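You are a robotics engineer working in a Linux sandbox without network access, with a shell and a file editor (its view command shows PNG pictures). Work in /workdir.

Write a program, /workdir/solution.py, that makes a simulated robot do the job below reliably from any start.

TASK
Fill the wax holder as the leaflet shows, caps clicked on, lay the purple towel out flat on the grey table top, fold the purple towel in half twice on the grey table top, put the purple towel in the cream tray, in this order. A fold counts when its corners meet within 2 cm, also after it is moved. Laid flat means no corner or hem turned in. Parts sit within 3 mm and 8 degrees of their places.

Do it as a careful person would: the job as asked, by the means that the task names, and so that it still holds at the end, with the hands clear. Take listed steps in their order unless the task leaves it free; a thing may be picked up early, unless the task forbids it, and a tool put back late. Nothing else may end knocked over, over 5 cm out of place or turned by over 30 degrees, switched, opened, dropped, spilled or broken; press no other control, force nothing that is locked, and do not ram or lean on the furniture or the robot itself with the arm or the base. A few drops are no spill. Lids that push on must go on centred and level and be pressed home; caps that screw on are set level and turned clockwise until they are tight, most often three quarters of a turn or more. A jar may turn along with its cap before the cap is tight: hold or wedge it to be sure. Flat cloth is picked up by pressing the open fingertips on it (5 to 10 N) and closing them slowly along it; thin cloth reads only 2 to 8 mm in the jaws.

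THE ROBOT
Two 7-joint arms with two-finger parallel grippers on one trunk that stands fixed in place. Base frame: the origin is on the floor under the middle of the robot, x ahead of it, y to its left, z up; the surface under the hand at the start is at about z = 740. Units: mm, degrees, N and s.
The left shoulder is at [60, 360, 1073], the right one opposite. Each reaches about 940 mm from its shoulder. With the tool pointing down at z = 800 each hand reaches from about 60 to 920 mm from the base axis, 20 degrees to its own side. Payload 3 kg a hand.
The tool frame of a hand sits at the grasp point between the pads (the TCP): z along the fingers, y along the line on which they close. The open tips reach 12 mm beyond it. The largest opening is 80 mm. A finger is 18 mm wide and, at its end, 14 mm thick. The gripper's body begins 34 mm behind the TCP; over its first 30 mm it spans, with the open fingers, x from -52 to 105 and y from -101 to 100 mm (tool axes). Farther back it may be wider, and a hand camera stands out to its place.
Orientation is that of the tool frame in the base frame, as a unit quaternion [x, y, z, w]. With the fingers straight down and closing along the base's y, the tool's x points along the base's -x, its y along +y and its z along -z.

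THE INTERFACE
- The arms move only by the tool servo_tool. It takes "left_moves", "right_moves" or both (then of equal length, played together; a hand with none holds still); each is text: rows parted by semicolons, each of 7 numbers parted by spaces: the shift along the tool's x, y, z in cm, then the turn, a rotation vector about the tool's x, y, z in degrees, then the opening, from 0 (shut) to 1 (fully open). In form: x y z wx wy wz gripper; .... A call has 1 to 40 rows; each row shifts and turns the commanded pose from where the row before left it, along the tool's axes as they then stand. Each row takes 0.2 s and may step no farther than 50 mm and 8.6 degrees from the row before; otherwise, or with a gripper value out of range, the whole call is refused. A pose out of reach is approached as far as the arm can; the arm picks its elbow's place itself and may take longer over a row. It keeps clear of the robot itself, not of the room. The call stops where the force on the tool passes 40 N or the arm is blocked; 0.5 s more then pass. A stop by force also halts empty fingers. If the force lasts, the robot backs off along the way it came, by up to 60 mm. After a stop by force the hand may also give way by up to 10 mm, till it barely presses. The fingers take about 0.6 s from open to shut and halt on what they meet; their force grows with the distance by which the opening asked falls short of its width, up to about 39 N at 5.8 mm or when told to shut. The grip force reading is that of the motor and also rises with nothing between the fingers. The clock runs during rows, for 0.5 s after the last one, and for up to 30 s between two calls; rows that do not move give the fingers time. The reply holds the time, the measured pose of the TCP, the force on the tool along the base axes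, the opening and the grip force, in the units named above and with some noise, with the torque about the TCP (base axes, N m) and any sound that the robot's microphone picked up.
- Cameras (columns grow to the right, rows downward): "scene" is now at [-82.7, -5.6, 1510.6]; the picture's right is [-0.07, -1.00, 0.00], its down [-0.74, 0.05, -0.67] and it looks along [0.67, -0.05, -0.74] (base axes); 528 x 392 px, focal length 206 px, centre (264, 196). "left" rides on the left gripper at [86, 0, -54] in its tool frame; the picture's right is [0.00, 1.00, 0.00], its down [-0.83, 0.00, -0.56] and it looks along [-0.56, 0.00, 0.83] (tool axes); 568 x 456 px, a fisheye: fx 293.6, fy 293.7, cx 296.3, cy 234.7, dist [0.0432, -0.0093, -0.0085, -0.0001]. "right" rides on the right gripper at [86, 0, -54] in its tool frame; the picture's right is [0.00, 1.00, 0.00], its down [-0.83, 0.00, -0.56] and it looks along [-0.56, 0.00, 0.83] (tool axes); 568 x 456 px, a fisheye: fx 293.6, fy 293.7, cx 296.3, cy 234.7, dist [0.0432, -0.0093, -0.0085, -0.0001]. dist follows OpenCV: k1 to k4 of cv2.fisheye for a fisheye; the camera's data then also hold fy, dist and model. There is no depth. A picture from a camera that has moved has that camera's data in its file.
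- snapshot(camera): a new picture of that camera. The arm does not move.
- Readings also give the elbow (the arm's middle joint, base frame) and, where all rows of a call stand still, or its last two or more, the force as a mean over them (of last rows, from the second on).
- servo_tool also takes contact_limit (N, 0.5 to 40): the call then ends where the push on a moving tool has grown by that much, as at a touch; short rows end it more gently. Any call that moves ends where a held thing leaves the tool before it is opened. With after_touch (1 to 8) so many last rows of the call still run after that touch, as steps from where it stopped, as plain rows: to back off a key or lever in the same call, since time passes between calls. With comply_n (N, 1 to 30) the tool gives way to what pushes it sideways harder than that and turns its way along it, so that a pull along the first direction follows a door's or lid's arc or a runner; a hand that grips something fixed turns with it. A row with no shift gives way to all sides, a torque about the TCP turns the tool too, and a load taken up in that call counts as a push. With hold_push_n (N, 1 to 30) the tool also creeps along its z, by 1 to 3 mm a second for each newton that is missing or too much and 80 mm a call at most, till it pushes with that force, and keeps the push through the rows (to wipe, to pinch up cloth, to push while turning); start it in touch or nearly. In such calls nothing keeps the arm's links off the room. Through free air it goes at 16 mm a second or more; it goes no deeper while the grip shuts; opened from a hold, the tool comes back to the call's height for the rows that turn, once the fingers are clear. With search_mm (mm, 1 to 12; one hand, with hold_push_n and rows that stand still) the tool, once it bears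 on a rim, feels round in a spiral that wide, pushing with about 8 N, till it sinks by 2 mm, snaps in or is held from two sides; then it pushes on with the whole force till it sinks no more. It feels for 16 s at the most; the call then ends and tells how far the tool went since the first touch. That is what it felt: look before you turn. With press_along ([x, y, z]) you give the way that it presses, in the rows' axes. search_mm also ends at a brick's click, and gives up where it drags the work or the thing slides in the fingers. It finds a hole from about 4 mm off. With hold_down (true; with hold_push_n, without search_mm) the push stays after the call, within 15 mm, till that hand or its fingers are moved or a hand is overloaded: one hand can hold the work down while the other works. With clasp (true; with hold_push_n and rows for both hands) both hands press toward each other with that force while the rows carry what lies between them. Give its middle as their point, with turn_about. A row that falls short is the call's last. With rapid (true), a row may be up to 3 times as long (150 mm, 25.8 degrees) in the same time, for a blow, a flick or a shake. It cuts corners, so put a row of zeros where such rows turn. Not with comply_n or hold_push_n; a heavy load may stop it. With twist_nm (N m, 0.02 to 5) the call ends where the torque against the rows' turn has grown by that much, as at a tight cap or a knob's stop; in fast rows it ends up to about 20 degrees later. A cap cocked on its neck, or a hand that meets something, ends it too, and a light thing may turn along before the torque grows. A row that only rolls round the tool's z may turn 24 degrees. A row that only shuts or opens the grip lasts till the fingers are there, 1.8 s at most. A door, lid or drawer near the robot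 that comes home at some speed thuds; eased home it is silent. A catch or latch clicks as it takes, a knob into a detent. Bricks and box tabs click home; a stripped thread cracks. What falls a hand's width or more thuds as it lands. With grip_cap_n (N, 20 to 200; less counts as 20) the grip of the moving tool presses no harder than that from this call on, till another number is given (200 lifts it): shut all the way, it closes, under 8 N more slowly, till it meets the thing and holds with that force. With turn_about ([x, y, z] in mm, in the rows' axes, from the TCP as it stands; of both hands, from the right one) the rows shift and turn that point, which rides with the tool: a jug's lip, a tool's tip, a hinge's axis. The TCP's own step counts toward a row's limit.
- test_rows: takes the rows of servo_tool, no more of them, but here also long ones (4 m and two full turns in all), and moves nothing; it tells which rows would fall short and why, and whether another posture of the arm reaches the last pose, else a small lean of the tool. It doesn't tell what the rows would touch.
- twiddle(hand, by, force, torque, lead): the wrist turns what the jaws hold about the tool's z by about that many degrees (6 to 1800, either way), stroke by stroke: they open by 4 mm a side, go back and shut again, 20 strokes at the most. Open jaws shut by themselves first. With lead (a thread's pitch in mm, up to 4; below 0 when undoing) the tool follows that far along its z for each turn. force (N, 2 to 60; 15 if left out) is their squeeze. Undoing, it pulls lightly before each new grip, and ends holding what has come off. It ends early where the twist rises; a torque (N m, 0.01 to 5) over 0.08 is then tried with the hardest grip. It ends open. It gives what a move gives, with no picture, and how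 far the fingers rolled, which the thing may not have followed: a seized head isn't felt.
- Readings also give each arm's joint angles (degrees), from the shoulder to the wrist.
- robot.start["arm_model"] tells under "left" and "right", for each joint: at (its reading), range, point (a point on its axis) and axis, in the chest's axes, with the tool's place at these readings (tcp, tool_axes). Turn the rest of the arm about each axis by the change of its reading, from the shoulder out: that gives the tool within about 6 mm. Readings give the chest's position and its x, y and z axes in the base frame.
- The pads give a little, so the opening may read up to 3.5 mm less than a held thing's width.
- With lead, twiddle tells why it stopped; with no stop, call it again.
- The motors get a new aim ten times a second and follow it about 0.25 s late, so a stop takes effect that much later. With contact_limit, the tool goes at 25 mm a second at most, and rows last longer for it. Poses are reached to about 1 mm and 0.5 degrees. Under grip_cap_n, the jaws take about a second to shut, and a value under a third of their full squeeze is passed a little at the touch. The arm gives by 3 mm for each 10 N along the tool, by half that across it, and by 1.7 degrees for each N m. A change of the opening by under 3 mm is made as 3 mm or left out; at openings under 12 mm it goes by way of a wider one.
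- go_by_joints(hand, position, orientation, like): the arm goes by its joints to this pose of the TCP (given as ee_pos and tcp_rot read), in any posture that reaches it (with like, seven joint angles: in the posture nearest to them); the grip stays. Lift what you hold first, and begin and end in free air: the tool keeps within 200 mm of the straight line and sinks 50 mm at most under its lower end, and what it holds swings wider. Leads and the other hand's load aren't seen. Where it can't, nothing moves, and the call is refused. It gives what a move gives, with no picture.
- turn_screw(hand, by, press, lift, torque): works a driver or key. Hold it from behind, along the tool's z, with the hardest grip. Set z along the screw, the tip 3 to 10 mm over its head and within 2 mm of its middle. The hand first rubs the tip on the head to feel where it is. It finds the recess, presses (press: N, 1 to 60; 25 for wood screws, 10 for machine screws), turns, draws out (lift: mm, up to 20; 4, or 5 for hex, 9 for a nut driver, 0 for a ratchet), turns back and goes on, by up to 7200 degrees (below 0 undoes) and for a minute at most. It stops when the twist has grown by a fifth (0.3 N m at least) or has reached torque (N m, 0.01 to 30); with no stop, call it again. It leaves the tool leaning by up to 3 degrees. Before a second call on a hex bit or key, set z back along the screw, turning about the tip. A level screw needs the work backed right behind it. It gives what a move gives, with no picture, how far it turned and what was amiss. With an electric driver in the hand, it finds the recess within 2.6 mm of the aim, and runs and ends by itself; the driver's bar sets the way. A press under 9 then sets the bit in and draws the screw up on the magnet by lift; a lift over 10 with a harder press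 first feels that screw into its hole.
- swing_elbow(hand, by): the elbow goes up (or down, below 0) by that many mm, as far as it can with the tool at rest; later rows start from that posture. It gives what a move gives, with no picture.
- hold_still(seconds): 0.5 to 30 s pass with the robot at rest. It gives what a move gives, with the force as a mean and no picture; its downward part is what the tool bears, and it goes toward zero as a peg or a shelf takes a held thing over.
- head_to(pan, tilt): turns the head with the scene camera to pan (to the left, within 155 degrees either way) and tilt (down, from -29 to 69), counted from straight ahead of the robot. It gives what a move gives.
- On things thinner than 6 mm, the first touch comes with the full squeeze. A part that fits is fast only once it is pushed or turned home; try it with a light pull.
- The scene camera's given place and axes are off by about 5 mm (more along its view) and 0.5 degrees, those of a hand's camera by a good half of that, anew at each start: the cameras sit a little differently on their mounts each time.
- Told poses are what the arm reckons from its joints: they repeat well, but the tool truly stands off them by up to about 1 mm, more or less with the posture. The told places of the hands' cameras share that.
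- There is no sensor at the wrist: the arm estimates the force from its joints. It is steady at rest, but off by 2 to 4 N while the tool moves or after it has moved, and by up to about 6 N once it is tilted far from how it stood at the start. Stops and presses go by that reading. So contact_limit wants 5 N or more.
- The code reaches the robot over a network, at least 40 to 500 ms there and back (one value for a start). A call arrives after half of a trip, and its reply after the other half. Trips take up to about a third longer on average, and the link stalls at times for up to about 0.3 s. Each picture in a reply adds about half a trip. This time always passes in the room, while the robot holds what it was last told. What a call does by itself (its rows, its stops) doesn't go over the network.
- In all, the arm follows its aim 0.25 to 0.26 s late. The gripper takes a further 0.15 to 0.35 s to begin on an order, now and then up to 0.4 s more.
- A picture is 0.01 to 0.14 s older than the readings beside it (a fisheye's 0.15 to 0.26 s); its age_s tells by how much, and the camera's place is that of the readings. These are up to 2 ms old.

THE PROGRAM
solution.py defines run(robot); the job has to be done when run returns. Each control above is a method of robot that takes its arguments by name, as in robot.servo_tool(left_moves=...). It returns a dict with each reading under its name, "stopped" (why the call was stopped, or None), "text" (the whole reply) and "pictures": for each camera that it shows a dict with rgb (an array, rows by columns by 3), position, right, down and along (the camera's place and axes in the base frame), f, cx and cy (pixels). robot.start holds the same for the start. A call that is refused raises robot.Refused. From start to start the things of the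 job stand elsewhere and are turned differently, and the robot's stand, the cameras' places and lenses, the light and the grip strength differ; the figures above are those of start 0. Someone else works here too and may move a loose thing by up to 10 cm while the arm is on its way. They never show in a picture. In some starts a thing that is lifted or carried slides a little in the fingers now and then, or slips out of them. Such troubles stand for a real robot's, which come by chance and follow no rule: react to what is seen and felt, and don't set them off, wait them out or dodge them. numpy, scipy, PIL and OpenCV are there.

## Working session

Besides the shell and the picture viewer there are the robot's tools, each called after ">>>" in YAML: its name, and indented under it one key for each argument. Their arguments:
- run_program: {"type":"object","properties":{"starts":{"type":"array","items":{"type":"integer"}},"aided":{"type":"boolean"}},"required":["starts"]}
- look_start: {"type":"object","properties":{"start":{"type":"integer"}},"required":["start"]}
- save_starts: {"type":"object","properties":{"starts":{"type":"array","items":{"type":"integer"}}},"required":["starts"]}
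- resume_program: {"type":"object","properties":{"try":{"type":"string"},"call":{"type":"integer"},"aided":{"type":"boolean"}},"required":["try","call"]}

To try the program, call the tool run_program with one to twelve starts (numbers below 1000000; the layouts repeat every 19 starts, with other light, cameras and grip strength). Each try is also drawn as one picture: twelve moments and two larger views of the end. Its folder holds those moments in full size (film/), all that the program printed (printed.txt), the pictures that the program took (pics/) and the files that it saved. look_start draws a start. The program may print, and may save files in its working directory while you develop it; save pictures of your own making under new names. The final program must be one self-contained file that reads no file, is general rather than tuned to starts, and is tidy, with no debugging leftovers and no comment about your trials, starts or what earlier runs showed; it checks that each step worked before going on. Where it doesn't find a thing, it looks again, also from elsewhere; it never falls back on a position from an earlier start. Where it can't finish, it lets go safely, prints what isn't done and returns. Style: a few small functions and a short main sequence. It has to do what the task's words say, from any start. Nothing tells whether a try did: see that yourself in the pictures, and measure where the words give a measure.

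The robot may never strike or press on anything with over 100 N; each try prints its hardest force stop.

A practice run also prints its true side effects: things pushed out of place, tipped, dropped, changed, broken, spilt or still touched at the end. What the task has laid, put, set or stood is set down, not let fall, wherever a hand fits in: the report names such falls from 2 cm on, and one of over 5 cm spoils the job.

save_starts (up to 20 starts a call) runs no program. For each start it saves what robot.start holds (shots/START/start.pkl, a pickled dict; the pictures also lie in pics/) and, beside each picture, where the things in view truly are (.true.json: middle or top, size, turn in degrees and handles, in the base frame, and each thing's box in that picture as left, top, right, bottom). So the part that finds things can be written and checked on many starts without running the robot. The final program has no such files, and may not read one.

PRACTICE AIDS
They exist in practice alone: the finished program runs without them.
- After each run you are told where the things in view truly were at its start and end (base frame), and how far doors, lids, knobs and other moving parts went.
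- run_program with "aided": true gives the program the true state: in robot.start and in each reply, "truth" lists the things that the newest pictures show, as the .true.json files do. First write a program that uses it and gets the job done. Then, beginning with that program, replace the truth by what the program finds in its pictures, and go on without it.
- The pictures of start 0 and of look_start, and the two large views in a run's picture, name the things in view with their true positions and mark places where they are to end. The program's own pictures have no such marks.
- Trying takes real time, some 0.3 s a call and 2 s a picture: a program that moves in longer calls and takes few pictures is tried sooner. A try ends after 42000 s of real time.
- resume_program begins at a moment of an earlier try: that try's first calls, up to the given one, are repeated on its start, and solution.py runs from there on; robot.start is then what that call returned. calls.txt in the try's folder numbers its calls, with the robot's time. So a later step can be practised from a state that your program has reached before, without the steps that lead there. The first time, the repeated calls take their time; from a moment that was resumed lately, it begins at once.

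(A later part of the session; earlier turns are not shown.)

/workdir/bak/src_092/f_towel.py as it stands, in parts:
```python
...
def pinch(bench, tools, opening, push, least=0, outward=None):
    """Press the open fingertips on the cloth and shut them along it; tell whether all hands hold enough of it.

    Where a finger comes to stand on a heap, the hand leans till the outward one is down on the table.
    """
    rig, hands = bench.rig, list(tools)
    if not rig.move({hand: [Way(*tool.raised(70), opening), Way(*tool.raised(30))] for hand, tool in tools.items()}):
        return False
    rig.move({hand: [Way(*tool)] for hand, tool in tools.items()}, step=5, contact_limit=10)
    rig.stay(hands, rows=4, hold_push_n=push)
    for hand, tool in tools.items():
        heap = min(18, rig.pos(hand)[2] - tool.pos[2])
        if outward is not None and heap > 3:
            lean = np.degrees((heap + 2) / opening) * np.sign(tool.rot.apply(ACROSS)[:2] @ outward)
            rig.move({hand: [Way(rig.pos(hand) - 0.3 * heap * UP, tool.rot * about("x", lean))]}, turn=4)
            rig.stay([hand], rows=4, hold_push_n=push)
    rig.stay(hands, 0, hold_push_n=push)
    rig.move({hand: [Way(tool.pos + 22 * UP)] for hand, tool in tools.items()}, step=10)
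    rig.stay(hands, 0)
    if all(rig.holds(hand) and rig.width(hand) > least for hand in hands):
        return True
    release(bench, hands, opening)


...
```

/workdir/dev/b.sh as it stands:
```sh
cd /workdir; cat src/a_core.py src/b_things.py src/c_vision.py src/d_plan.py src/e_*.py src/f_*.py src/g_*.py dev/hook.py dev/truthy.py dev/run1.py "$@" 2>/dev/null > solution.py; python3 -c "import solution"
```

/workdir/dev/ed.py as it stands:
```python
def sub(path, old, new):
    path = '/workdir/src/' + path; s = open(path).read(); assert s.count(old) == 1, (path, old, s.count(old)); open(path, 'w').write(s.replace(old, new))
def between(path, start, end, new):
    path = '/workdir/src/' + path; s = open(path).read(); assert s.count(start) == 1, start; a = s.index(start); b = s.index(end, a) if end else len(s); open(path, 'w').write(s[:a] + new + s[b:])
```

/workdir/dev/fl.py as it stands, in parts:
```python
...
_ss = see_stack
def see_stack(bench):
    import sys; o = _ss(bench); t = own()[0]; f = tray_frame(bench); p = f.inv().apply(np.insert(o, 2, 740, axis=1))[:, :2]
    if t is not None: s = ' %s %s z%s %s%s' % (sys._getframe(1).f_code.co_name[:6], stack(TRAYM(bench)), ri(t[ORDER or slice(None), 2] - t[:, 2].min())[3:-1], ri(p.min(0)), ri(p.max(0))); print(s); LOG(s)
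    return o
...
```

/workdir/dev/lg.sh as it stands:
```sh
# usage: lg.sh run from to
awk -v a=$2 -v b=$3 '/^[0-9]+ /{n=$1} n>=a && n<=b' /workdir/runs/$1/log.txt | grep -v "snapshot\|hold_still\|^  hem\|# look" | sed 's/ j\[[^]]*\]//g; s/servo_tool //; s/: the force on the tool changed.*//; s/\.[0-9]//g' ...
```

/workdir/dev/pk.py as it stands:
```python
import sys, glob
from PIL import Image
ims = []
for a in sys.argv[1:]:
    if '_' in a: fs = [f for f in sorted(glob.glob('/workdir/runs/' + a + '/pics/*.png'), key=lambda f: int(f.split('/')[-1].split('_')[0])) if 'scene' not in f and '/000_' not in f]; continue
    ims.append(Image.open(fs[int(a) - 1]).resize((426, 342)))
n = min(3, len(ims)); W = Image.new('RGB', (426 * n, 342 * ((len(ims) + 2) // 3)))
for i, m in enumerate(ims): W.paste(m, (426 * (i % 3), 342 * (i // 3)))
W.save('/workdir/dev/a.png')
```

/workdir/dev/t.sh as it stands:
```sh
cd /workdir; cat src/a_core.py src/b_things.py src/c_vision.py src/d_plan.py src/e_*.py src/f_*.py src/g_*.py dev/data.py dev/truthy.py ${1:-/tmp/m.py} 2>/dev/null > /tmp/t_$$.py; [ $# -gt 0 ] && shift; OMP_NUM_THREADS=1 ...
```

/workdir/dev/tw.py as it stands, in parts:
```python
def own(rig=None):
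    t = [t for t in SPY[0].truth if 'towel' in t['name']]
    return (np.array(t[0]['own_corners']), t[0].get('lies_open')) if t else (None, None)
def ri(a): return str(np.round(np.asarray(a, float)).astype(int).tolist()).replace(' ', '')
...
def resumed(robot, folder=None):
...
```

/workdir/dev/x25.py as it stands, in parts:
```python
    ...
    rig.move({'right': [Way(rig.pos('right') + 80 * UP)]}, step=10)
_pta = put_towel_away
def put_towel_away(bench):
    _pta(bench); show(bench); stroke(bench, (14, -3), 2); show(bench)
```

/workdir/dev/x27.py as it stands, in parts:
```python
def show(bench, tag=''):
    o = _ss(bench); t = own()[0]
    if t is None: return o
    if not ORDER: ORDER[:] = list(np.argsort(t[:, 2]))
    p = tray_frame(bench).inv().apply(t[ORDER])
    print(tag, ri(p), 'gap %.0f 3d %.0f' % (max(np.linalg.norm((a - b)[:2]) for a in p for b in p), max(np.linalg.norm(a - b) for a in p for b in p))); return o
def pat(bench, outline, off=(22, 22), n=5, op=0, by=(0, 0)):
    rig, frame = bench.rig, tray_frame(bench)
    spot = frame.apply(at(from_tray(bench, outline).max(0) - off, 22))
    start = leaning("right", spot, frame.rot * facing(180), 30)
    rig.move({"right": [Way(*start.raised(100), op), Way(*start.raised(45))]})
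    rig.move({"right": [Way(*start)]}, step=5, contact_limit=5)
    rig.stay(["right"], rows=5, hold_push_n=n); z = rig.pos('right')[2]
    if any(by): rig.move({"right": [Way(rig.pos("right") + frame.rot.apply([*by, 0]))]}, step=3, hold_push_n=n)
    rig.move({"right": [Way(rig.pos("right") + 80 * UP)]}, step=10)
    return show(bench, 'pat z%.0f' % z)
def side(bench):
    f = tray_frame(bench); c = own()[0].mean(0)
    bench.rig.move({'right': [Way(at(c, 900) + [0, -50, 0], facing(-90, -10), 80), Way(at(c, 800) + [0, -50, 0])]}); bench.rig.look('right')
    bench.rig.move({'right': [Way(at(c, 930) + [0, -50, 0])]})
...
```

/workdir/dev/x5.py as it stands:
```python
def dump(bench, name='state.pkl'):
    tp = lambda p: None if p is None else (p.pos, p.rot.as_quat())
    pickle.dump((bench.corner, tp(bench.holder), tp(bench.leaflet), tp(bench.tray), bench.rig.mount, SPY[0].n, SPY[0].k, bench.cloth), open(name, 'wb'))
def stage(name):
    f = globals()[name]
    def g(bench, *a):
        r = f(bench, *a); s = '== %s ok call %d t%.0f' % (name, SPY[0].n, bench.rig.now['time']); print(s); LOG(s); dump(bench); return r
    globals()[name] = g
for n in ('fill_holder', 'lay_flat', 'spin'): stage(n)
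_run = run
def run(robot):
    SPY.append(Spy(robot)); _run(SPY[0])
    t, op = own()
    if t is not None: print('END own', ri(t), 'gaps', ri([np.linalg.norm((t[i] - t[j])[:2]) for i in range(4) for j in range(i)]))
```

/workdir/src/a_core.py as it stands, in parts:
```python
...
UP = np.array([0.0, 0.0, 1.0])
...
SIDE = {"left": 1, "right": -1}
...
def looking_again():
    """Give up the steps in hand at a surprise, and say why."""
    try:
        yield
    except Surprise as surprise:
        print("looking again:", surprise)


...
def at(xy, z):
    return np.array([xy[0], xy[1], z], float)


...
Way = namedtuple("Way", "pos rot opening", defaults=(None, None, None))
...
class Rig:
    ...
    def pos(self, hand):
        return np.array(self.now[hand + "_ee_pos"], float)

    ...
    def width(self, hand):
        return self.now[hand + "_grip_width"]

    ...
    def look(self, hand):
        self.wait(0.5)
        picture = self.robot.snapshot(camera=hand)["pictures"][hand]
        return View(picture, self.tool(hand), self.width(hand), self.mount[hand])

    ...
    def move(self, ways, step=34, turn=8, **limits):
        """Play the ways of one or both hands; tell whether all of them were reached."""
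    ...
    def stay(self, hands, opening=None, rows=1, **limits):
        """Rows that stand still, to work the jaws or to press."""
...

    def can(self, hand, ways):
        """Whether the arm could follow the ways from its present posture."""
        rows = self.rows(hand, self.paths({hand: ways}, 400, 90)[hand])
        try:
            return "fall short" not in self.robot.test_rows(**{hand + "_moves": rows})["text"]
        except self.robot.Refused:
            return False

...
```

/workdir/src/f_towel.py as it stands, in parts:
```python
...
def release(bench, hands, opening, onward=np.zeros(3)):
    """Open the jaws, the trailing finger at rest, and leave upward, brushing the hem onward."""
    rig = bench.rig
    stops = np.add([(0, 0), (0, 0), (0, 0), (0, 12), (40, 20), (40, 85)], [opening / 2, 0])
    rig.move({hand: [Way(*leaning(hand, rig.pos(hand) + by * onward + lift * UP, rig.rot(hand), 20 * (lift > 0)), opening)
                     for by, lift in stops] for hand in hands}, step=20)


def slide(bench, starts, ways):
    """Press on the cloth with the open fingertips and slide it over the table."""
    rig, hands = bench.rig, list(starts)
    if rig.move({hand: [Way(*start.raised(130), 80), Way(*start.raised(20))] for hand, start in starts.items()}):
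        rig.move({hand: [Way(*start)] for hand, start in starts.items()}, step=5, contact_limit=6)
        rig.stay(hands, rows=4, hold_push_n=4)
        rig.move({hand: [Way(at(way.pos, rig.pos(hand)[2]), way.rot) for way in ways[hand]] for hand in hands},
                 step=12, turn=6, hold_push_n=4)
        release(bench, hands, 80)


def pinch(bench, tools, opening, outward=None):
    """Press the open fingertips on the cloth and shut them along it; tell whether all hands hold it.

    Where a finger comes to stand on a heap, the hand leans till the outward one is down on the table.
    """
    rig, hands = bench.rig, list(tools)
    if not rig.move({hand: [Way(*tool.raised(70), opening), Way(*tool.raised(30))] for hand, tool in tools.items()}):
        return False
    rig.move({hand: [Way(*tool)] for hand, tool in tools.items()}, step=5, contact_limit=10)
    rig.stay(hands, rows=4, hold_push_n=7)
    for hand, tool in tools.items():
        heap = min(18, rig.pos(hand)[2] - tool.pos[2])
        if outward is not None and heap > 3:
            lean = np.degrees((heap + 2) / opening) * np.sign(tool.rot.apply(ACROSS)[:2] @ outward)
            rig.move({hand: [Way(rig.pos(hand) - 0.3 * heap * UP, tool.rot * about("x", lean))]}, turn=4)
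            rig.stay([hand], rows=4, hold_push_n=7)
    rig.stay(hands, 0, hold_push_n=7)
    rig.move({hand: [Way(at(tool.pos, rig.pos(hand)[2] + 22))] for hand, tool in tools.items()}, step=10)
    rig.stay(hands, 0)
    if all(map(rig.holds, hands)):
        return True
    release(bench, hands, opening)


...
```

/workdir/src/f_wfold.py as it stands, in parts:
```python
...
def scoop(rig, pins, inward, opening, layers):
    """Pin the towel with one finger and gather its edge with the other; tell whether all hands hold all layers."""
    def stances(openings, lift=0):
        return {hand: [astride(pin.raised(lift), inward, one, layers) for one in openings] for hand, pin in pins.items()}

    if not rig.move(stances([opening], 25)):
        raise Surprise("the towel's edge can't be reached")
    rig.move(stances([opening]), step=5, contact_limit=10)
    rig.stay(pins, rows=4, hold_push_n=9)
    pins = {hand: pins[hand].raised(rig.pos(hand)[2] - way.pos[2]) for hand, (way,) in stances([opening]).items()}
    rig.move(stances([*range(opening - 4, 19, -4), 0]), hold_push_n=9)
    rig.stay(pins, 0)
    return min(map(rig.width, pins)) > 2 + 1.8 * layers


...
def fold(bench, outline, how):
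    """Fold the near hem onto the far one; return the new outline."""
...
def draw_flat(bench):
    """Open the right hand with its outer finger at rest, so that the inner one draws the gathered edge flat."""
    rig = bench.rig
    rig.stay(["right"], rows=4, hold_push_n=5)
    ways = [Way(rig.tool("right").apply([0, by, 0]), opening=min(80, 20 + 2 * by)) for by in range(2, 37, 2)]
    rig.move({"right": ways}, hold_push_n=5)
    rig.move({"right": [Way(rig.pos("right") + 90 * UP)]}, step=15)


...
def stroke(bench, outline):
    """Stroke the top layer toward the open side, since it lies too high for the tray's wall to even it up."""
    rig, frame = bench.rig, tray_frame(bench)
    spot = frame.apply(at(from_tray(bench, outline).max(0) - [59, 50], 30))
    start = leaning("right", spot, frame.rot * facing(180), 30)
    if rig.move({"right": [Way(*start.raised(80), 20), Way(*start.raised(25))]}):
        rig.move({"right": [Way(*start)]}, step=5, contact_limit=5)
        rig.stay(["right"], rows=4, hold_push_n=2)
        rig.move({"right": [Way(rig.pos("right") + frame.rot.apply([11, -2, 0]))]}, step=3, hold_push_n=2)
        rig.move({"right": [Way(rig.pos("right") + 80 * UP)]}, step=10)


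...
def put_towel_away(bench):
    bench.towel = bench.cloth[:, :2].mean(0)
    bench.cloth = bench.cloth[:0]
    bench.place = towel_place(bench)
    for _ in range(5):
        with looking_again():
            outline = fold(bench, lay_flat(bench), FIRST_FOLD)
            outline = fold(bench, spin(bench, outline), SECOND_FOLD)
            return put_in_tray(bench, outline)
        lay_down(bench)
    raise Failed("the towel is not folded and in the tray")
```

```bash
cd /workdir && cat > /tmp/q.py <<'EOF'
import glob, re, numpy as np
for f in sorted(glob.glob('runs/11[456]_*/log.txt')):
    L = [l for l in open(f) if re.match(r'\d+ servo', l)]
    B = {'l': [], 'r': []}
    for a, b, c in zip(L, L[1:], L[2:]):
        if 'contact_limit' in b and 'hold_push' in c and '{}' in a:
            for h, fz in re.findall(r'\| (l|r) n\d+ \[[^]]*\] F\[[^,]*,[^,]*,([^]]*)\]', a): B[h].append(float(fz))
    print(f[5:17], *['%s n%d mean %.1f sd %.1f [%.1f %.1f]' % (h, len(v), np.mean(v), np.std(v), min(v), max(v)) for h, v in B.items() if v])
EOF
python3 /tmp/q.py; for s in 415 416 418 419 417 421; do grep -B22 "# F1" runs/116_start$s/log.txt | grep "servo_tool" | grep -E " n3 | n25 " | sed 's/ j\[[^]]*\]//g' | cut -c1-220; grep "# F1" runs/116_start$s/log.txt | cut -c1-100; done
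```

```text
114_start380 l n8 mean -0.2 sd 0.8 [-1.9 0.8] r n9 mean 0.2 sd 0.9 [-1.1 1.5]
114_start382 l n8 mean 1.4 sd 1.1 [-0.8 2.7] r n11 mean 1.5 sd 1.1 [-0.6 3.1]
114_start383 l n7 mean -0.8 sd 0.4 [-1.5 -0.2] r n7 mean 1.9 sd 0.9 [0.6 3.5]
114_start388 l n7 mean -0.3 sd 0.7 [-1.8 0.4] r n8 mean -0.8 sd 1.2 [-3.4 0.8]
114_start389 l n10 mean 1.2 sd 1.0 [0.1 3.4] r n10 mean 0.2 sd 0.7 [-0.8 1.5]
114_start392
114_start393 l n6 mean -1.7 sd 0.7 [-2.7 -0.7] r n7 mean 0.9 sd 0.3 [0.3 1.4]
114_start394 l n6 mean -2.0 sd 0.3 [-2.4 -1.5] r n7 mean 0.2 sd 0.6 [-1.3 0.7]
114_start395
114_start396 l n6 mean 0.2 sd 0.7 [-0.8 1.2] r n7 mean 0.3 sd 0.6 [-1.0 0.9]
114_start397
114_start401 l n17 mean 0.7 sd 0.8 [-0.9 2.6] r n20 mean 0.5 sd 0.6 [-1.0 1.7]
115_start392 l n14 mean -0.1 sd 0.9 [-2.0 1.1] r n22 mean 0.4 sd 0.8 [-1.1 2.7]
115_start393 l n15 mean -1.6 sd 0.6 [-2.6 -0.6] r n25 mean 1.2 sd 0.8 [-1.0 2.8]
115_start402 l n6 mean 0.4 sd 0.3 [0.0 1.0] r n9 mean -3.1 sd 0.7 [-4.0 -1.7]
115_start403 l n21 mean 0.7 sd 0.7 [-1.0 2.4] r n39 mean -1.1 sd 1.0 [-3.2 1.2]
115_start404 l n27 mean -0.5 sd 0.8 [-2.1 1.2] r n46 mean 1.0 sd 0.5 [0.1 2.3]
115_start405 l n33 mean 0.3 sd 0.9 [-2.4 2.3] r n53 mean 0.2 sd 0.7 [-1.6 1.5]
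115_start406 l n27 mean 1.9 sd 1.0 [-0.3 3.4] r n52 mean -0.9 sd 0.7 [-2.5 0.6]
115_start407 l n12 mean 1.3 sd 0.4 [0.8 2.1] r n22 mean 0.2 sd 0.6 [-1.3 1.2]
115_start408 l n23 mean 0.6 sd 1.0 [-2.2 2.4] r n21 mean -0.1 sd 0.6 [-0.8 1.4]
115_start409 l n36 mean -0.4 sd 0.9 [-2.6 1.4] r n69 mean 1.1 sd 0.7 [-0.3 2.5]
115_start410 l n7 mean 0.0 sd 0.5 [-0.7 0.6] r n10 mean -0.3 sd 0.8 [-1.5 1.3]
115_start413 l n24 mean -1.0 sd 0.6 [-2.7 0.4] r n49 mean 0.5 sd 0.5 [-0.6 1.8]
116_start414 l n8 mean 0.9 sd 0.6 [0.1 2.1] r n11 mean 0.4 sd 0.7 [-1.3 1.7]
116_start415 l n10 mean 1.1 sd 0.4 [0.3 1.7] r n13 mean 0.3 sd 0.6 [-0.5 1.4]
116_start416 l n10 mean 0.3 sd 1.1 [-1.3 2.2] r n12 mean -0.0 sd 0.5 [-0.8 1.1]
116_start417 l n7 mean -0.5 sd 0.6 [-1.5 0.7] r n10 mean 1.3 sd 0.6 [0.4 2.3]
116_start418 l n15 mean -0.1 sd 0.9 [-1.4 1.6] r n17 mean -0.3 sd 0.8 [-2.5 0.9]
116_start419 l n26 mean 0.3 sd 0.6 [-0.8 1.6] r n26 mean 1.0 sd 0.5 [0.1 2.2]
116_start420 l n7 mean 0.2 sd 0.5 [-0.4 1.2] r n13 mean 4.0 sd 1.1 [1.9 5.7]
116_start421 l n6 mean 0.1 sd 0.5 [-0.5 1.0] r n9 mean -1.9 sd 1.5 [-4.7 1.2]
116_start422 l n10 mean 1.4 sd 0.5 [0.7 2.1] r n13 mean 0.4 sd 0.6 [-1.0 1.3]
116_start423 l n9 mean 1.3 sd 0.5 [0.7 2.6] r n12 mean -0.2 sd 0.5 [-1.0 1.1]
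116_start424 l n7 mean -1.7 sd 0.6 [-2.4 -0.7] r n12 mean -0.8 sd 0.5 [-1.9 0.0]
116_start425 l n7 mean -0.3 sd 0.3 [-0.7 0.2] r n10 mean 0.0 sd 0.6 [-1.6 0.7]
463 servo_tool {} | l n3 [684.6,118.9,763.3] F[0.5,-3.8,3.9] w4.8/29.9 | r n3 [695.9,-113.1,762.8] F[0.4,1.4,1.0] w4.5/30.0 t941.1 []
464 servo_tool {} | l n25 [715.2,122.7,851.8] F[1.8,-0.2,-0.9] w74.1/0.2 | r n25 [725.3,-110.9,851.5] F[0.4,-1.3,-0.2] w73.5/0.1 t947.5 []
618 servo_tool {} | l n3 [709.9,83.4,763.6] F[-0.3,0.7,1.1] w3.0/29.9 | r n3 [680.0,-150.5,762.8] F[-0.3,-0.9,0.4] w4.5/30.4 t1244.9 []
619 servo_tool {} | l n25 [739.0,83.5,852.1] F[0.7,0.0,-0.6] w72.0/0.0 | r n25 [709.5,-150.8,851.5] F[0.2,-0.4,-0.9] w73.8/0.1 t1251.1 []
   # F1 w[4.8, 4.5] | l L378 seen[1,0] end[-40,-45] moved[4,0] err[21,-18] | r L380 seen[4,3] end[-3
   # F1 w[3.0, 4.5] | l L394 seen[1,0] end[-25,-44] moved[-1,1] err[-1,-16] | r L380 seen[2,2] end[-
471 servo_tool {} | l n3 [627.7,128.6,764.1] F[0.5,-0.1,1.8] w5.1/20.9 | r n3 [630.8,-106.4,763.2] F[0.5,1.9,0.7] w6.2/6.3 t859.7 []
472 servo_tool {} | l n25 [657.6,129.4,852.3] F[-1.0,1.1,1.0] w74.0/0.1 | r n25 [661.0,-106.9,852.0] F[0.5,0.7,-1.2] w74.8/0.2 t865.7 []
636 servo_tool {} | l n3 [625.9,140.7,762.4] F[-0.9,-2.0,3.1] w4.6/21.2 | r n3 [631.8,-96.6,763.2] F[1.7,2.5,2.6] w4.6/20.4 t1139.2 []
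637 servo_tool {} | l n25 [656.5,142.0,851.6] F[-0.2,-0.7,-0.2] w73.2/0.1 | r n25 [661.5,-96.4,851.6] F[0.9,0.1,-0.6] w74.0/0.1 t1145.2 []
   # F1 w[5.1, 6.2] | l L375 seen[4,1] end[-37,-42] moved[6,-2] err[26,-20] | r L379 seen[2,0] end[-
   # F1 w[4.6, 4.6] | l L377 seen[3,0] end[-38,-44] moved[-3,-2] err[0,-13] | r L380 seen[5,-4] end[
330 servo_tool {} | l n3 [689.8,91.7,762.9] F[-3.3,-0.4,1.6] w4.8/21.9 | r n3 [686.2,-144.1,762.5] F[0.4,3.5,1.4] w5.1/16.4 t567.9 []
331 servo_tool {} | l n25 [719.6,92.3,852.8] F[-0.2,-0.3,-2.4] w73.5/0.1 | r n25 [715.8,-144.8,852.0] F[0.9,-1.7,-1.6] w74.3/0.0 t574.1 []
641 servo_tool {} | l n3 [687.0,90.2,763.3] F[-0.8,-0.2,0.3] w5.7/22.4 | r n3 [682.7,-144.4,762.9] F[2.3,-0.3,1.2] w4.8/22.1 t1154.8 []
642 servo_tool {} | l n25 [716.2,90.4,853.3] F[0.2,0.3,-1.2] w74.7/0.1 | r n25 [712.7,-144.9,851.3] F[-0.5,-0.5,-2.8] w73.9/0.1 t1160.9 []
   # F1 w[4.8, 5.1] | l L380 seen[3,-1] end[-36,-44] moved[2,-1] err[30,-25] | r L381 seen[1,0] end[
   # F1 w[5.7, 4.8] | l L381 seen[2,-3] end[-36,-46] moved[1,0] err[2,-18] | r L379 seen[1,-2] end[-
344 servo_tool {} | l n3 [687.1,102.8,763.2] F[-0.5,-3.0,2.0] w4.8/22.3 | r n3 [684.5,-132.3,762.7] F[-0.4,1.9,2.7] w4.8/22.1 t579.6 []
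345 servo_tool {} | l n25 [717.0,102.5,851.7] F[-0.2,-0.9,-1.0] w74.1/0.0 | r n25 [714.8,-132.7,852.3] F[0.9,0.1,0.8] w74.2/0.0 t585.7 []
588 servo_tool {} | l n3 [679.5,121.2,763.5] F[-0.9,-3.6,3.4] w4.7/21.8 | r n3 [696.2,-114.6,762.8] F[0.4,3.4,2.4] w4.8/21.3 t983.4 []
589 servo_tool {} | l n25 [709.5,123.6,851.6] F[0.2,-0.4,-0.1] w73.2/0.1 | r n25 [725.6,-113.5,852.1] F[0.6,1.1,0.8] w73.8/0.1 t989.4 []
1057 servo_tool {} | l n3 [679.4,109.1,762.1] F[0.9,0.1,0.9] w3.2/21.9 | r n3 [685.1,-126.8,761.8] F[0.7,-0.2,1.7] w4.8/22.2 t1795.7 []
1058 servo_tool {} | l n25 [708.9,108.8,852.0] F[0.2,0.2,-0.7] w72.4/0.1 | r n25 [715.0,-127.3,852.1] F[0.8,0.3,0.0] w74.0/0.1 t1801.7 []
   # F1 w[4.8, 4.8] | l L376 seen[3,1] end[-39,-43] moved[5,-1] err[23,-21] | r L377 seen[3,1] end[-
   # F1 w[4.7, 5.0] | l L378 seen[5,1] end[-33,-42] moved[5,-2] err[31,-22] | r L380 seen[3,1] end[-
   # F1 w[3.2, 4.8] | l L378 seen[2,-1] end[-39,-44] moved[-5,-2] err[-3,-17] | r L378 seen[1,1] end
336 servo_tool {} | l n3 [682.4,63.4,762.5] F[0.0,0.5,1.5] w4.3/37.9 | r n3 [685.4,-172.9,763.1] F[1.7,-0.8,2.6] w4.3/37.6 t614.2 []
337 servo_tool {} | l n25 [712.4,64.4,851.9] F[0.4,-0.6,-1.8] w73.2/0.0 | r n25 [715.4,-173.1,852.7] F[0.6,1.7,2.2] w73.4/0.0 t620.2 []
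   # F1 w[4.3, 4.3] | l L379 seen[3,0] end[-37,-43] moved[-4,0] err[3,-17] | r L380 seen[1,-2] end[-
308 servo_tool {} | l n3 [678.6,131.4,762.2] F[0.7,-2.5,1.3] w4.3/38.6 | r n3 [697.1,-102.8,762.9] F[0.1,1.0,0.9] w4.3/38.1 t553.0 []
309 servo_tool {} | l n25 [708.4,133.8,851.9] F[-0.7,-1.0,0.1] w73.4/0.1 | r n25 [726.6,-101.9,851.8] F[1.6,-0.3,-3.1] w73.4/0.0 t559.1 []
   # F1 w[4.3, 4.3] | l L376 seen[2,1] end[-41,-42] moved[-6,0] err[2,-17] | r L379 seen[3,2] end[-3
```

```bash
cd /workdir && grep -n "hold_push_n" src/*.py | cut -c1-200 && PYTHONPATH=dev python3 - <<'EOF'
from ed import *
sub('a_core.py', '''    def can(self, hand, ways):''', '''    def push_for(self, hands, newtons):
        """The force to ask for a downward push, given what the hands read while they are still in the air."""
        idle = np.mean([self.now[hand + "_contact_force"][2] for hand in hands])
        return float(max(1, newtons + np.clip(idle, -2, 5)))

    def touch_down(self, ways, newtons):
        """Lower the hands along their ways and press with a force; return what to ask for to keep it up."""
        push = self.push_for(ways, newtons)
        self.move(ways, step=5, contact_limit=min(10, newtons + 3))
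        self.stay(ways, rows=4, hold_push_n=push)
        return push

    def can(self, hand, ways):''')
sub('f_towel.py', '''        rig.move({hand: [Way(*start)] for hand, start in starts.items()}, step=5, contact_limit=6)
        rig.stay(hands, rows=4, hold_push_n=4)
''', '''        push = rig.touch_down({hand: [Way(*start)] for hand, start in starts.items()}, 4)
''')
sub('f_towel.py', 'step=12, turn=6, hold_push_n=4)', 'step=12, turn=6, hold_push_n=push)')
sub('f_towel.py', '''    rig.move({hand: [Way(*tool)] for hand, tool in tools.items()}, step=5, contact_limit=10)
    rig.stay(hands, rows=4, hold_push_n=7)
''', '''    push = rig.touch_down({hand: [Way(*tool)] for hand, tool in tools.items()}, 7)
''')
sub('f_towel.py', 'rig.stay([hand], rows=4, hold_push_n=7)', 'rig.stay([hand], rows=4, hold_push_n=push)')
sub('f_towel.py', 'rig.stay(hands, 0, hold_push_n=7)', 'rig.stay(hands, 0, hold_push_n=push)')
sub('f_wfold.py', '''    rig.move(stances([opening]), step=5, contact_limit=10)
    rig.stay(pins, rows=4, hold_push_n=9)
''', '''    push = rig.touch_down(stances([opening]), 9)
''')
sub('f_wfold.py', '0]), hold_push_n=9)', '0]), hold_push_n=push)')
sub('f_wfold.py', '''    rig = bench.rig
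    rig.stay(["right"], rows=4, hold_push_n=5)
''', '''    rig, push = bench.rig, bench.rig.push_for(["right"], 5)
    rig.stay(["right"], rows=4, hold_push_n=push)
''')
sub('f_wfold.py', 'rig.move({"right": ways}, hold_push_n=5)', 'rig.move({"right": ways}, hold_push_n=push)')
sub('f_wfold.py', '''        rig.move({"right": [Way(*start)]}, step=5, contact_limit=5)
        rig.stay(["right"], rows=4, hold_push_n=2)
''', '''        push = rig.touch_down({"right": [Way(*start)]}, 2)
''')
sub('f_wfold.py', 'step=3, hold_push_n=2)', 'step=3, hold_push_n=push)')
sub('f_wfold.py', '''    for _ in range(5):
        with looking_again():
            outline = fold(''', '''    for _ in range(8):
        with looking_again():
            outline = fold(''')
EOF
sh dev/t.sh dev/dry.py
cat > /tmp/q.py <<'EOF'
import glob, re
for f in sorted(glob.glob('runs/11[56]_*/log.txt')):
    L = [l for l in open(f) if re.match(r'\d+ servo', l)]
    print(f[5:17], [re.findall(r',([0-9.]*)\] F\[[^,]*,[^,]*,([^]]*)\]', a) for a, b in zip(L, L[1:]) if "'hold_push_n': 5}" in b and '{}' in a])
EOF
python3 /tmp/q.py; W=130 sh dev/lg.sh 116_start418 318 332
```

```text
src/e_holder.py:304:        bench.move([Way(bench.tool().pos + shift)], step=8, hold_push_n=5)
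src/e_holder.py:439:    bench.rig.stay([bench.hand], rows=8, hold_push_n=force, press_along=bench.tool().rot.inv().apply(-UP).tolist())
src/f_towel.py:120:        rig.stay(hands, rows=4, hold_push_n=4)
src/f_towel.py:122:                 step=12, turn=6, hold_push_n=4)
src/f_towel.py:135:    rig.stay(hands, rows=4, hold_push_n=7)
src/f_towel.py:141:            rig.stay([hand], rows=4, hold_push_n=7)
src/f_towel.py:142:    rig.stay(hands, 0, hold_push_n=7)
src/f_wfold.py:44:    rig.stay(pins, rows=4, hold_push_n=9)
src/f_wfold.py:46:    rig.move(stances([*range(opening - 4, 19, -4), 0]), hold_push_n=9)
src/f_wfold.py:189:    rig.stay(["right"], rows=4, hold_push_n=5)
src/f_wfold.py:191:    rig.move({"right": ways}, hold_push_n=5)
src/f_wfold.py:228:        rig.stay(["right"], rows=4, hold_push_n=2)
src/f_wfold.py:229:        rig.move({"right": [Way(rig.pos("right") + frame.rot.apply([11, -2, 0]))]}, step=3, hold_push_n=2)
dry ok 123
dry ok 124
115_start392 [[('776.4', '1.8')], [('777.2', '1.8')]]
115_start393 [[('776.7', '1.5')], [('776.7', '2.3')]]
115_start402 [[('776.7', '-1.3')]]
115_start403 [[('777.4', '-0.3')], [('776.4', '-1.7')], [('777.0', '-1.7')]]
115_start404 [[('777.9', '1.3')], [('778.0', '1.4')], [('777.0', '1.2')]]
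115_start405 [[('777.0', '1.0')]]
115_start406 [[('775.8', '0.3')], [('776.9', '1.5')], [('777.2', '2.1')], [('775.5', '-1.7')]]
115_start407 [[('776.8', '1.6')], [('776.3', '0.0')]]
115_start408 []
115_start409 [[('777.2', '2.7')], [('776.6', '3.3')], [('777.8', '3.8')], [('777.3', '3.9')], [('778.0', '3.4')]]
115_start410 [[('777.3', '-2.3')]]
115_start413 [[('775.9', '1.6')], [('776.8', '2.6')], [('776.8', '0.7')], [('776.0', '0.1')]]
116_start414 [[('777.0', '3.0')]]
116_start415 [[('777.7', '2.5')]]
116_start416 [[('776.3', '0.7')]]
116_start417 [[('776.7', '2.2')]]
116_start418 [[('776.9', '0.5')]]
116_start419 [[('777.4', '1.8')]]
116_start420 [[('777.5', '2.2')]]
116_start421 [[('776.8', '-3.4')]]
116_start422 [[('776.4', '0.8')]]
116_start423 [[('776.6', '-0.6')]]
116_start424 [[('776.7', '-0.1')]]
116_start425 [[('778.3', '2.9')]]
318 {'contact_limit': 10} | l n6 [417,102,756] F[-2,-0,2] w50/0 | r n6 [416,-125,756] F[-0,0,3] w49/0 t550 []
319 {'hold_push_n': 7} | l n4 [417,102,755] F[-3,0,4] w49/0 | r n4 [417,-125,755] F[-1,-0,6] w49/0 t551 []
320 {'hold_push_n': 7} | l n1 [419,101,755] F[-4,-0,6] w4/22 | r n1 [418,-125,756] F[1,-0,7] w5/16 t553 []
321 {} | l n3 [416,102,774] F[-2,0,-0] w4/21 | r n3 [415,-127,774] F[0,0,-1] w5/16 t555 []
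322 {} | l n1 [416,102,774] F[-2,0,-0] w4/21 | r n1 [415,-127,774] F[0,0,-1] w5/16 t556 []
   # pinch 12s True
   #   hem [[345,102],[344,-128]] own [[813,-157,743],[812,140,743],[400,134,752],[399,-154,743]]
323 {} | l n4 [345,101,776] F[-0,0,-0] w4/22 | r n4 [344,-126,776] F[2,-0,0] w5/15 t557 []
   #   hem [[720,138],[721,-156]] own [[813,-157,743],[812,140,743],[400,134,752],[399,-154,743]]
324 {} | l n16 [577,98,866] F[-3,-2,-0] w4/21 | r n16 [578,-135,867] F[-0,1,-1] w5/16 t561 []
   #   hem [[690,136],[685,-161]] own [[725,-161,743],[726,136,743],[575,122,883],[568,-160,855]]
329 {} | l n9 [689,92,778] F[-1,-3,-0] w4/21 | r n9 [685,-143,778] F[-0,3,-1] w5/16 t566 []
330 {} | l n3 [689,91,762] F[-3,-0,1] w4/21 | r n3 [686,-144,762] F[0,3,1] w5/16 t567 []
331 {} | l n25 [719,92,852] F[-0,-0,-2] w73/0 | r n25 [715,-144,852] F[0,-1,-1] w74/0 t574 []
332 {} | l n7 [623,96,999] F[-0,0,-1] w79/0 | r n7 [623,-123,1000] F[0,-1,-1] w80/0 t577 []
```

```bash
cd /workdir && sed -i 's/push_for(\["right"\], 5)/push_for(["right"], 4)/' src/f_wfold.py && cat > dev/x28.py <<'EOF'
def see(rig, tag):
    rig.look('left'); t = own()[0]; print(tag, ri(rig.pos('left')), rig.width('left'), rig.now['left_contact_force'], ri(t) if t is not None else None)
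def run(robot):
    bench = resumed(robot); rig = bench.rig; onward = np.array([1., 0]); see(rig, 'a')
    rig.move({hand: [Way(rig.pos(hand) - 16 * UP, opening=0)] for hand in SIDE}, step=6); see(rig, 'b')
    stops = [(min(by, 30), 0) for by in range(0, 37, 2)] + [(30, 90)]
    ways = {hand: [Way(rig.pos(hand) + at(by * onward, lift), opening=rig.width(hand) + 9 + 2 * by) for by, lift in stops] for hand in SIDE}
    for a, b in ((0, 4), (4, 8), (8, 12), (12, 19), (19, 20)):
        rig.move({h: w[a:b] for h, w in ways.items()}, step=15); see(rig, b)
EOF
sh dev/b.sh dev/tw.py dev/fl.py dev/x28.py
```

```text
(no output)
```

>>> resume_program:
  try: "116_start418"
  call: 329
  aided: true

```text
start 418: the program ran to its end; ended at 587 s after 20 calls; force stops 0; side effects: none; picture: runs/118_start418/film.png
truly, at the start (base frame, mm): wooden holder middle [481.0, 319.0, 757.0], turned -90.0 degrees; yellow wax cartridge middle [759.0, 122.0, 800.0], turned 152.0 degrees; pink wax cartridge middle [592.0, 348.0, 800.0], turned -95.0 degrees; green oil bottle middle [751.0, 357.0, 788.0], turned -103.0 degrees; blue talc shaker middle [667.0, 192.0, 780.0], turned 85.0 degrees; cartridge cap middle [614.0, 282.0, 753.0], turned -4.0 degrees; cartridge cap middle [600.0, 142.0, 753.0], turned -19.0 degrees; talc cap middle [625.0, 460.0, 748.0], turned -159.0 degrees; purple towel middle [575.0, -109.0, 766.0], its own corners [[517.0, -181.0, 743.0], [609.0, -105.0, 742.0], [653.0, 21.0, 756.0], [438.0, -98.0, 744.0]], 27% lying open; grey table top top [760.0, -50.0, 740.0], turned -90.0 degrees; cream tray inside top [565.0, -385.0, 744.0], turned -90.0 degrees; cream tray middle [565.0, -385.0, 754.0], turned -90.0 degrees
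truly, at the end (base frame, mm): wooden holder middle [481.0, 319.0, 757.0], turned -90.0 degrees; yellow wax cartridge middle [514.0, 355.0, 806.0], turned 90.0 degrees; pink wax cartridge middle [514.0, 282.0, 806.0], turned -90.0 degrees; green oil bottle middle [456.0, 354.0, 794.0], turned -57.0 degrees; blue talc shaker middle [457.0, 282.0, 786.0], turned -173.0 degrees; cartridge cap middle [514.0, 282.0, 859.0], turned 90.0 degrees; cartridge cap middle [514.0, 355.0, 859.0], turned -90.0 degrees; talc cap middle [457.0, 282.0, 825.0], turned -132.0 degrees; purple towel middle [635.0, -16.0, 746.0], its own corners [[720.0, -161.0, 743.0], [727.0, 136.0, 743.0], [758.0, 110.0, 743.0], [714.0, -175.0, 760.0]], 52% lying open; grey table top top [760.0, -50.0, 740.0], turned -90.0 degrees; cream tray inside top [565.0, -385.0, 744.0], turned -90.0 degrees; waxing leaflet middle [933.0, 91.0, 873.0], turned -82.0 degrees; cream tray middle [565.0, -385.0, 754.0], turned -90.0 degrees
a [690,92,778] 4.8 [-1.4, -3.9, -1.0] [[725,-161,743],[726,136,743],[688,116,794],[675,-168,765]]
b [690,92,764] 4.8 [-4.1, -2.0, 1.2] [[724,-161,743],[726,136,743],[691,114,780],[675,-169,753]]
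4 [696,92,763] 25.8 [-2.3, 0.0, -1.1] [[718,-161,743],[728,136,743],[705,110,784],[697,-174,771]]
8 [704,92,764] 41.8 [-2.7, 0.6, 0.0] [[719,-161,743],[727,136,743],[710,93,795],[714,-175,760]]
12 [712,92,764] 58.1 [-2.1, -1.2, -0.1] [[719,-161,743],[727,136,743],[749,106,781],[714,-175,760]]
19 [720,92,764] 74.3 [-1.3, 0.2, -1.9] [[720,-161,743],[727,136,743],[754,108,770],[714,-175,760]]
20 [720,91,853] 74.1 [-1.2, 0.8, -1.5] [[720,-161,743],[727,136,743],[758,110,743],[714,-175,760]]
```

```bash
cd /workdir && python3 dev/pk.py 118_start418 2 3 4 5 6 7
```

```text
(no output)
```

View /workdir/dev/a.png

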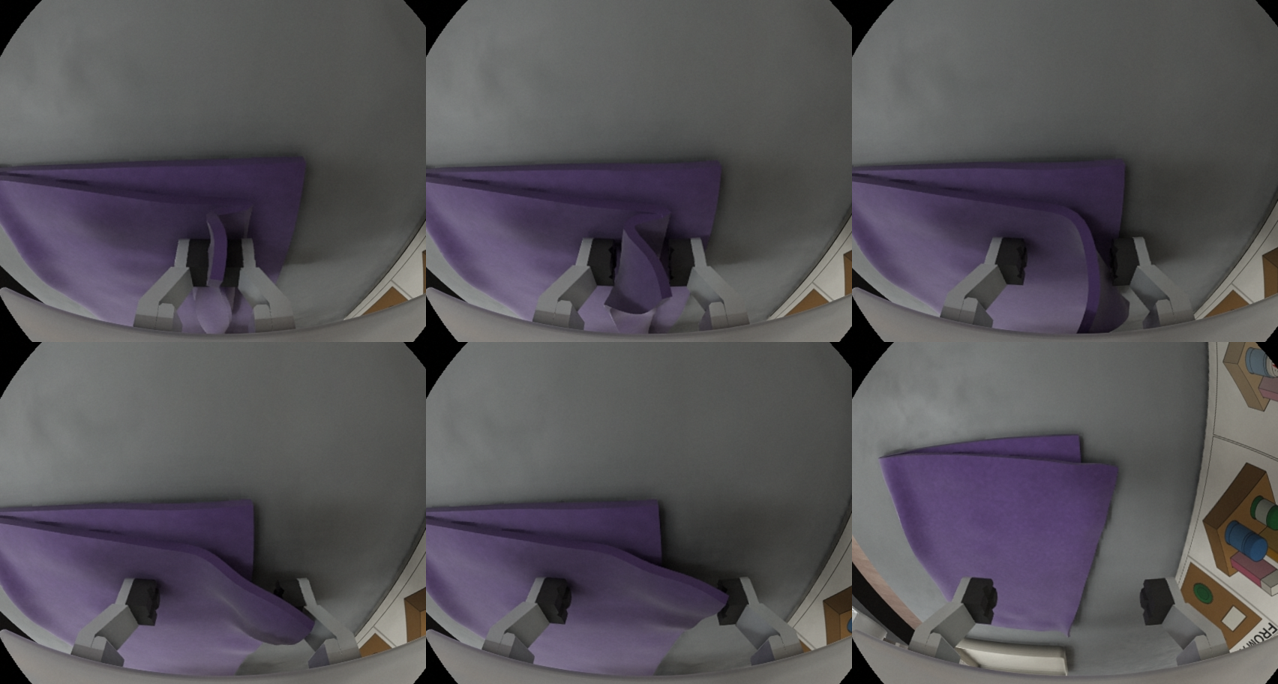

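```bash
cd /workdir && cat > dev/x28.py <<'EOF'
def see(rig, tag):
    rig.look('left'); t = own()[0]; print(tag, ri(rig.pos('left')), rig.width('left'), rig.now['left_contact_force'], ri(t) if t is not None else None)
def run(robot):
    bench = resumed(robot); rig = bench.rig; onward = np.array([1., 0])
    rig.move({hand: [Way(rig.pos(hand) - 20 * UP, opening=0)] for hand in SIDE}, step=6); see(rig, 'b')
    stops = [(min(by, 30), 0) for by in range(0, 37, 2)] + [(30, 90)]
    ways = {hand: [Way(rig.pos(hand) + at(by * onward, lift - 2), opening=rig.width(hand) + 9 + 2 * by) for by, lift in stops] for hand in SIDE}
    for a, b in ((0, 8), (8, 20)):
        rig.move({h: w[a:b] for h, w in ways.items()}, step=15); see(rig, b)
EOF
sh dev/b.sh dev/tw.py dev/fl.py dev/x28.py
```

```text
(no output)
```

>>> resume_program:
  try: "116_start418"
  call: 329
  aided: true

```text
start 418: the program ran to its end; ended at 579 s after 9 calls; force stops 0; side effects: none; picture: runs/119_start418/film.png
truly, at the start (base frame, mm): wooden holder middle [481.0, 319.0, 757.0], turned -90.0 degrees; yellow wax cartridge middle [759.0, 122.0, 800.0], turned 152.0 degrees; pink wax cartridge middle [592.0, 348.0, 800.0], turned -95.0 degrees; green oil bottle middle [751.0, 357.0, 788.0], turned -103.0 degrees; blue talc shaker middle [667.0, 192.0, 780.0], turned 85.0 degrees; cartridge cap middle [614.0, 282.0, 753.0], turned -4.0 degrees; cartridge cap middle [600.0, 142.0, 753.0], turned -19.0 degrees; talc cap middle [625.0, 460.0, 748.0], turned -159.0 degrees; purple towel middle [575.0, -109.0, 766.0], its own corners [[517.0, -181.0, 743.0], [609.0, -105.0, 742.0], [653.0, 21.0, 756.0], [438.0, -98.0, 744.0]], 27% lying open; grey table top top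 [760.0, -50.0, 740.0], turned -90.0 degrees; cream tray inside top [565.0, -385.0, 744.0], turned -90.0 degrees; cream tray middle [565.0, -385.0, 754.0], turned -90.0 degrees
truly, at the end (base frame, mm): wooden holder middle [481.0, 319.0, 757.0], turned -90.0 degrees; yellow wax cartridge middle [514.0, 355.0, 806.0], turned 90.0 degrees; pink wax cartridge middle [514.0, 282.0, 806.0], turned -90.0 degrees; green oil bottle middle [456.0, 354.0, 794.0], turned -57.0 degrees; blue talc shaker middle [457.0, 282.0, 786.0], turned -173.0 degrees; cartridge cap middle [514.0, 282.0, 859.0], turned 90.0 degrees; cartridge cap middle [514.0, 355.0, 859.0], turned -90.0 degrees; talc cap middle [457.0, 282.0, 825.0], turned -132.0 degrees; purple towel middle [635.0, -16.0, 746.0], its own corners [[718.0, -162.0, 743.0], [728.0, 136.0, 743.0], [758.0, 111.0, 743.0], [715.0, -175.0, 758.0]], 52% lying open; grey table top top [760.0, -50.0, 740.0], turned -90.0 degrees; cream tray inside top [565.0, -385.0, 744.0], turned -90.0 degrees; waxing leaflet middle [933.0, 91.0, 873.0], turned -82.0 degrees; cream tray middle [565.0, -385.0, 754.0], turned -90.0 degrees
b [690,92,761] 4.8 [-3.3, 0.7, 4.8] [[723,-161,743],[726,137,743],[694,114,779],[673,-166,754]]
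8 [704,92,759] 41.6 [-2.0, 0.1, 5.8] [[718,-163,743],[729,136,743],[692,107,790],[680,-168,761]]
20 [720,92,847] 74.3 [-2.8, 0.4, -2.2] [[718,-162,743],[728,136,743],[758,111,743],[715,-175,758]]
```

```bash
cd /workdir && python3 - <<'EOF'
s=open('dev/x27.py').read()
s=s[:s.index('def side(')]+'''_pta = put_towel_away
def put_towel_away(bench):
    _pta(bench)
    if own()[0] is not None: pat(bench, _ss(bench), (30, 27), 4); see_stack(bench)
'''
s=s.replace("return show(bench, 'pat z%.0f' % z)", "print('pat z%.0f' % z)")
open('dev/x29.py','w').write(s)
EOF
sh dev/b.sh dev/tw.py dev/fl.py dev/x5.py dev/x29.py; cp -r src bak/src_120
```

```text
(no output)
```

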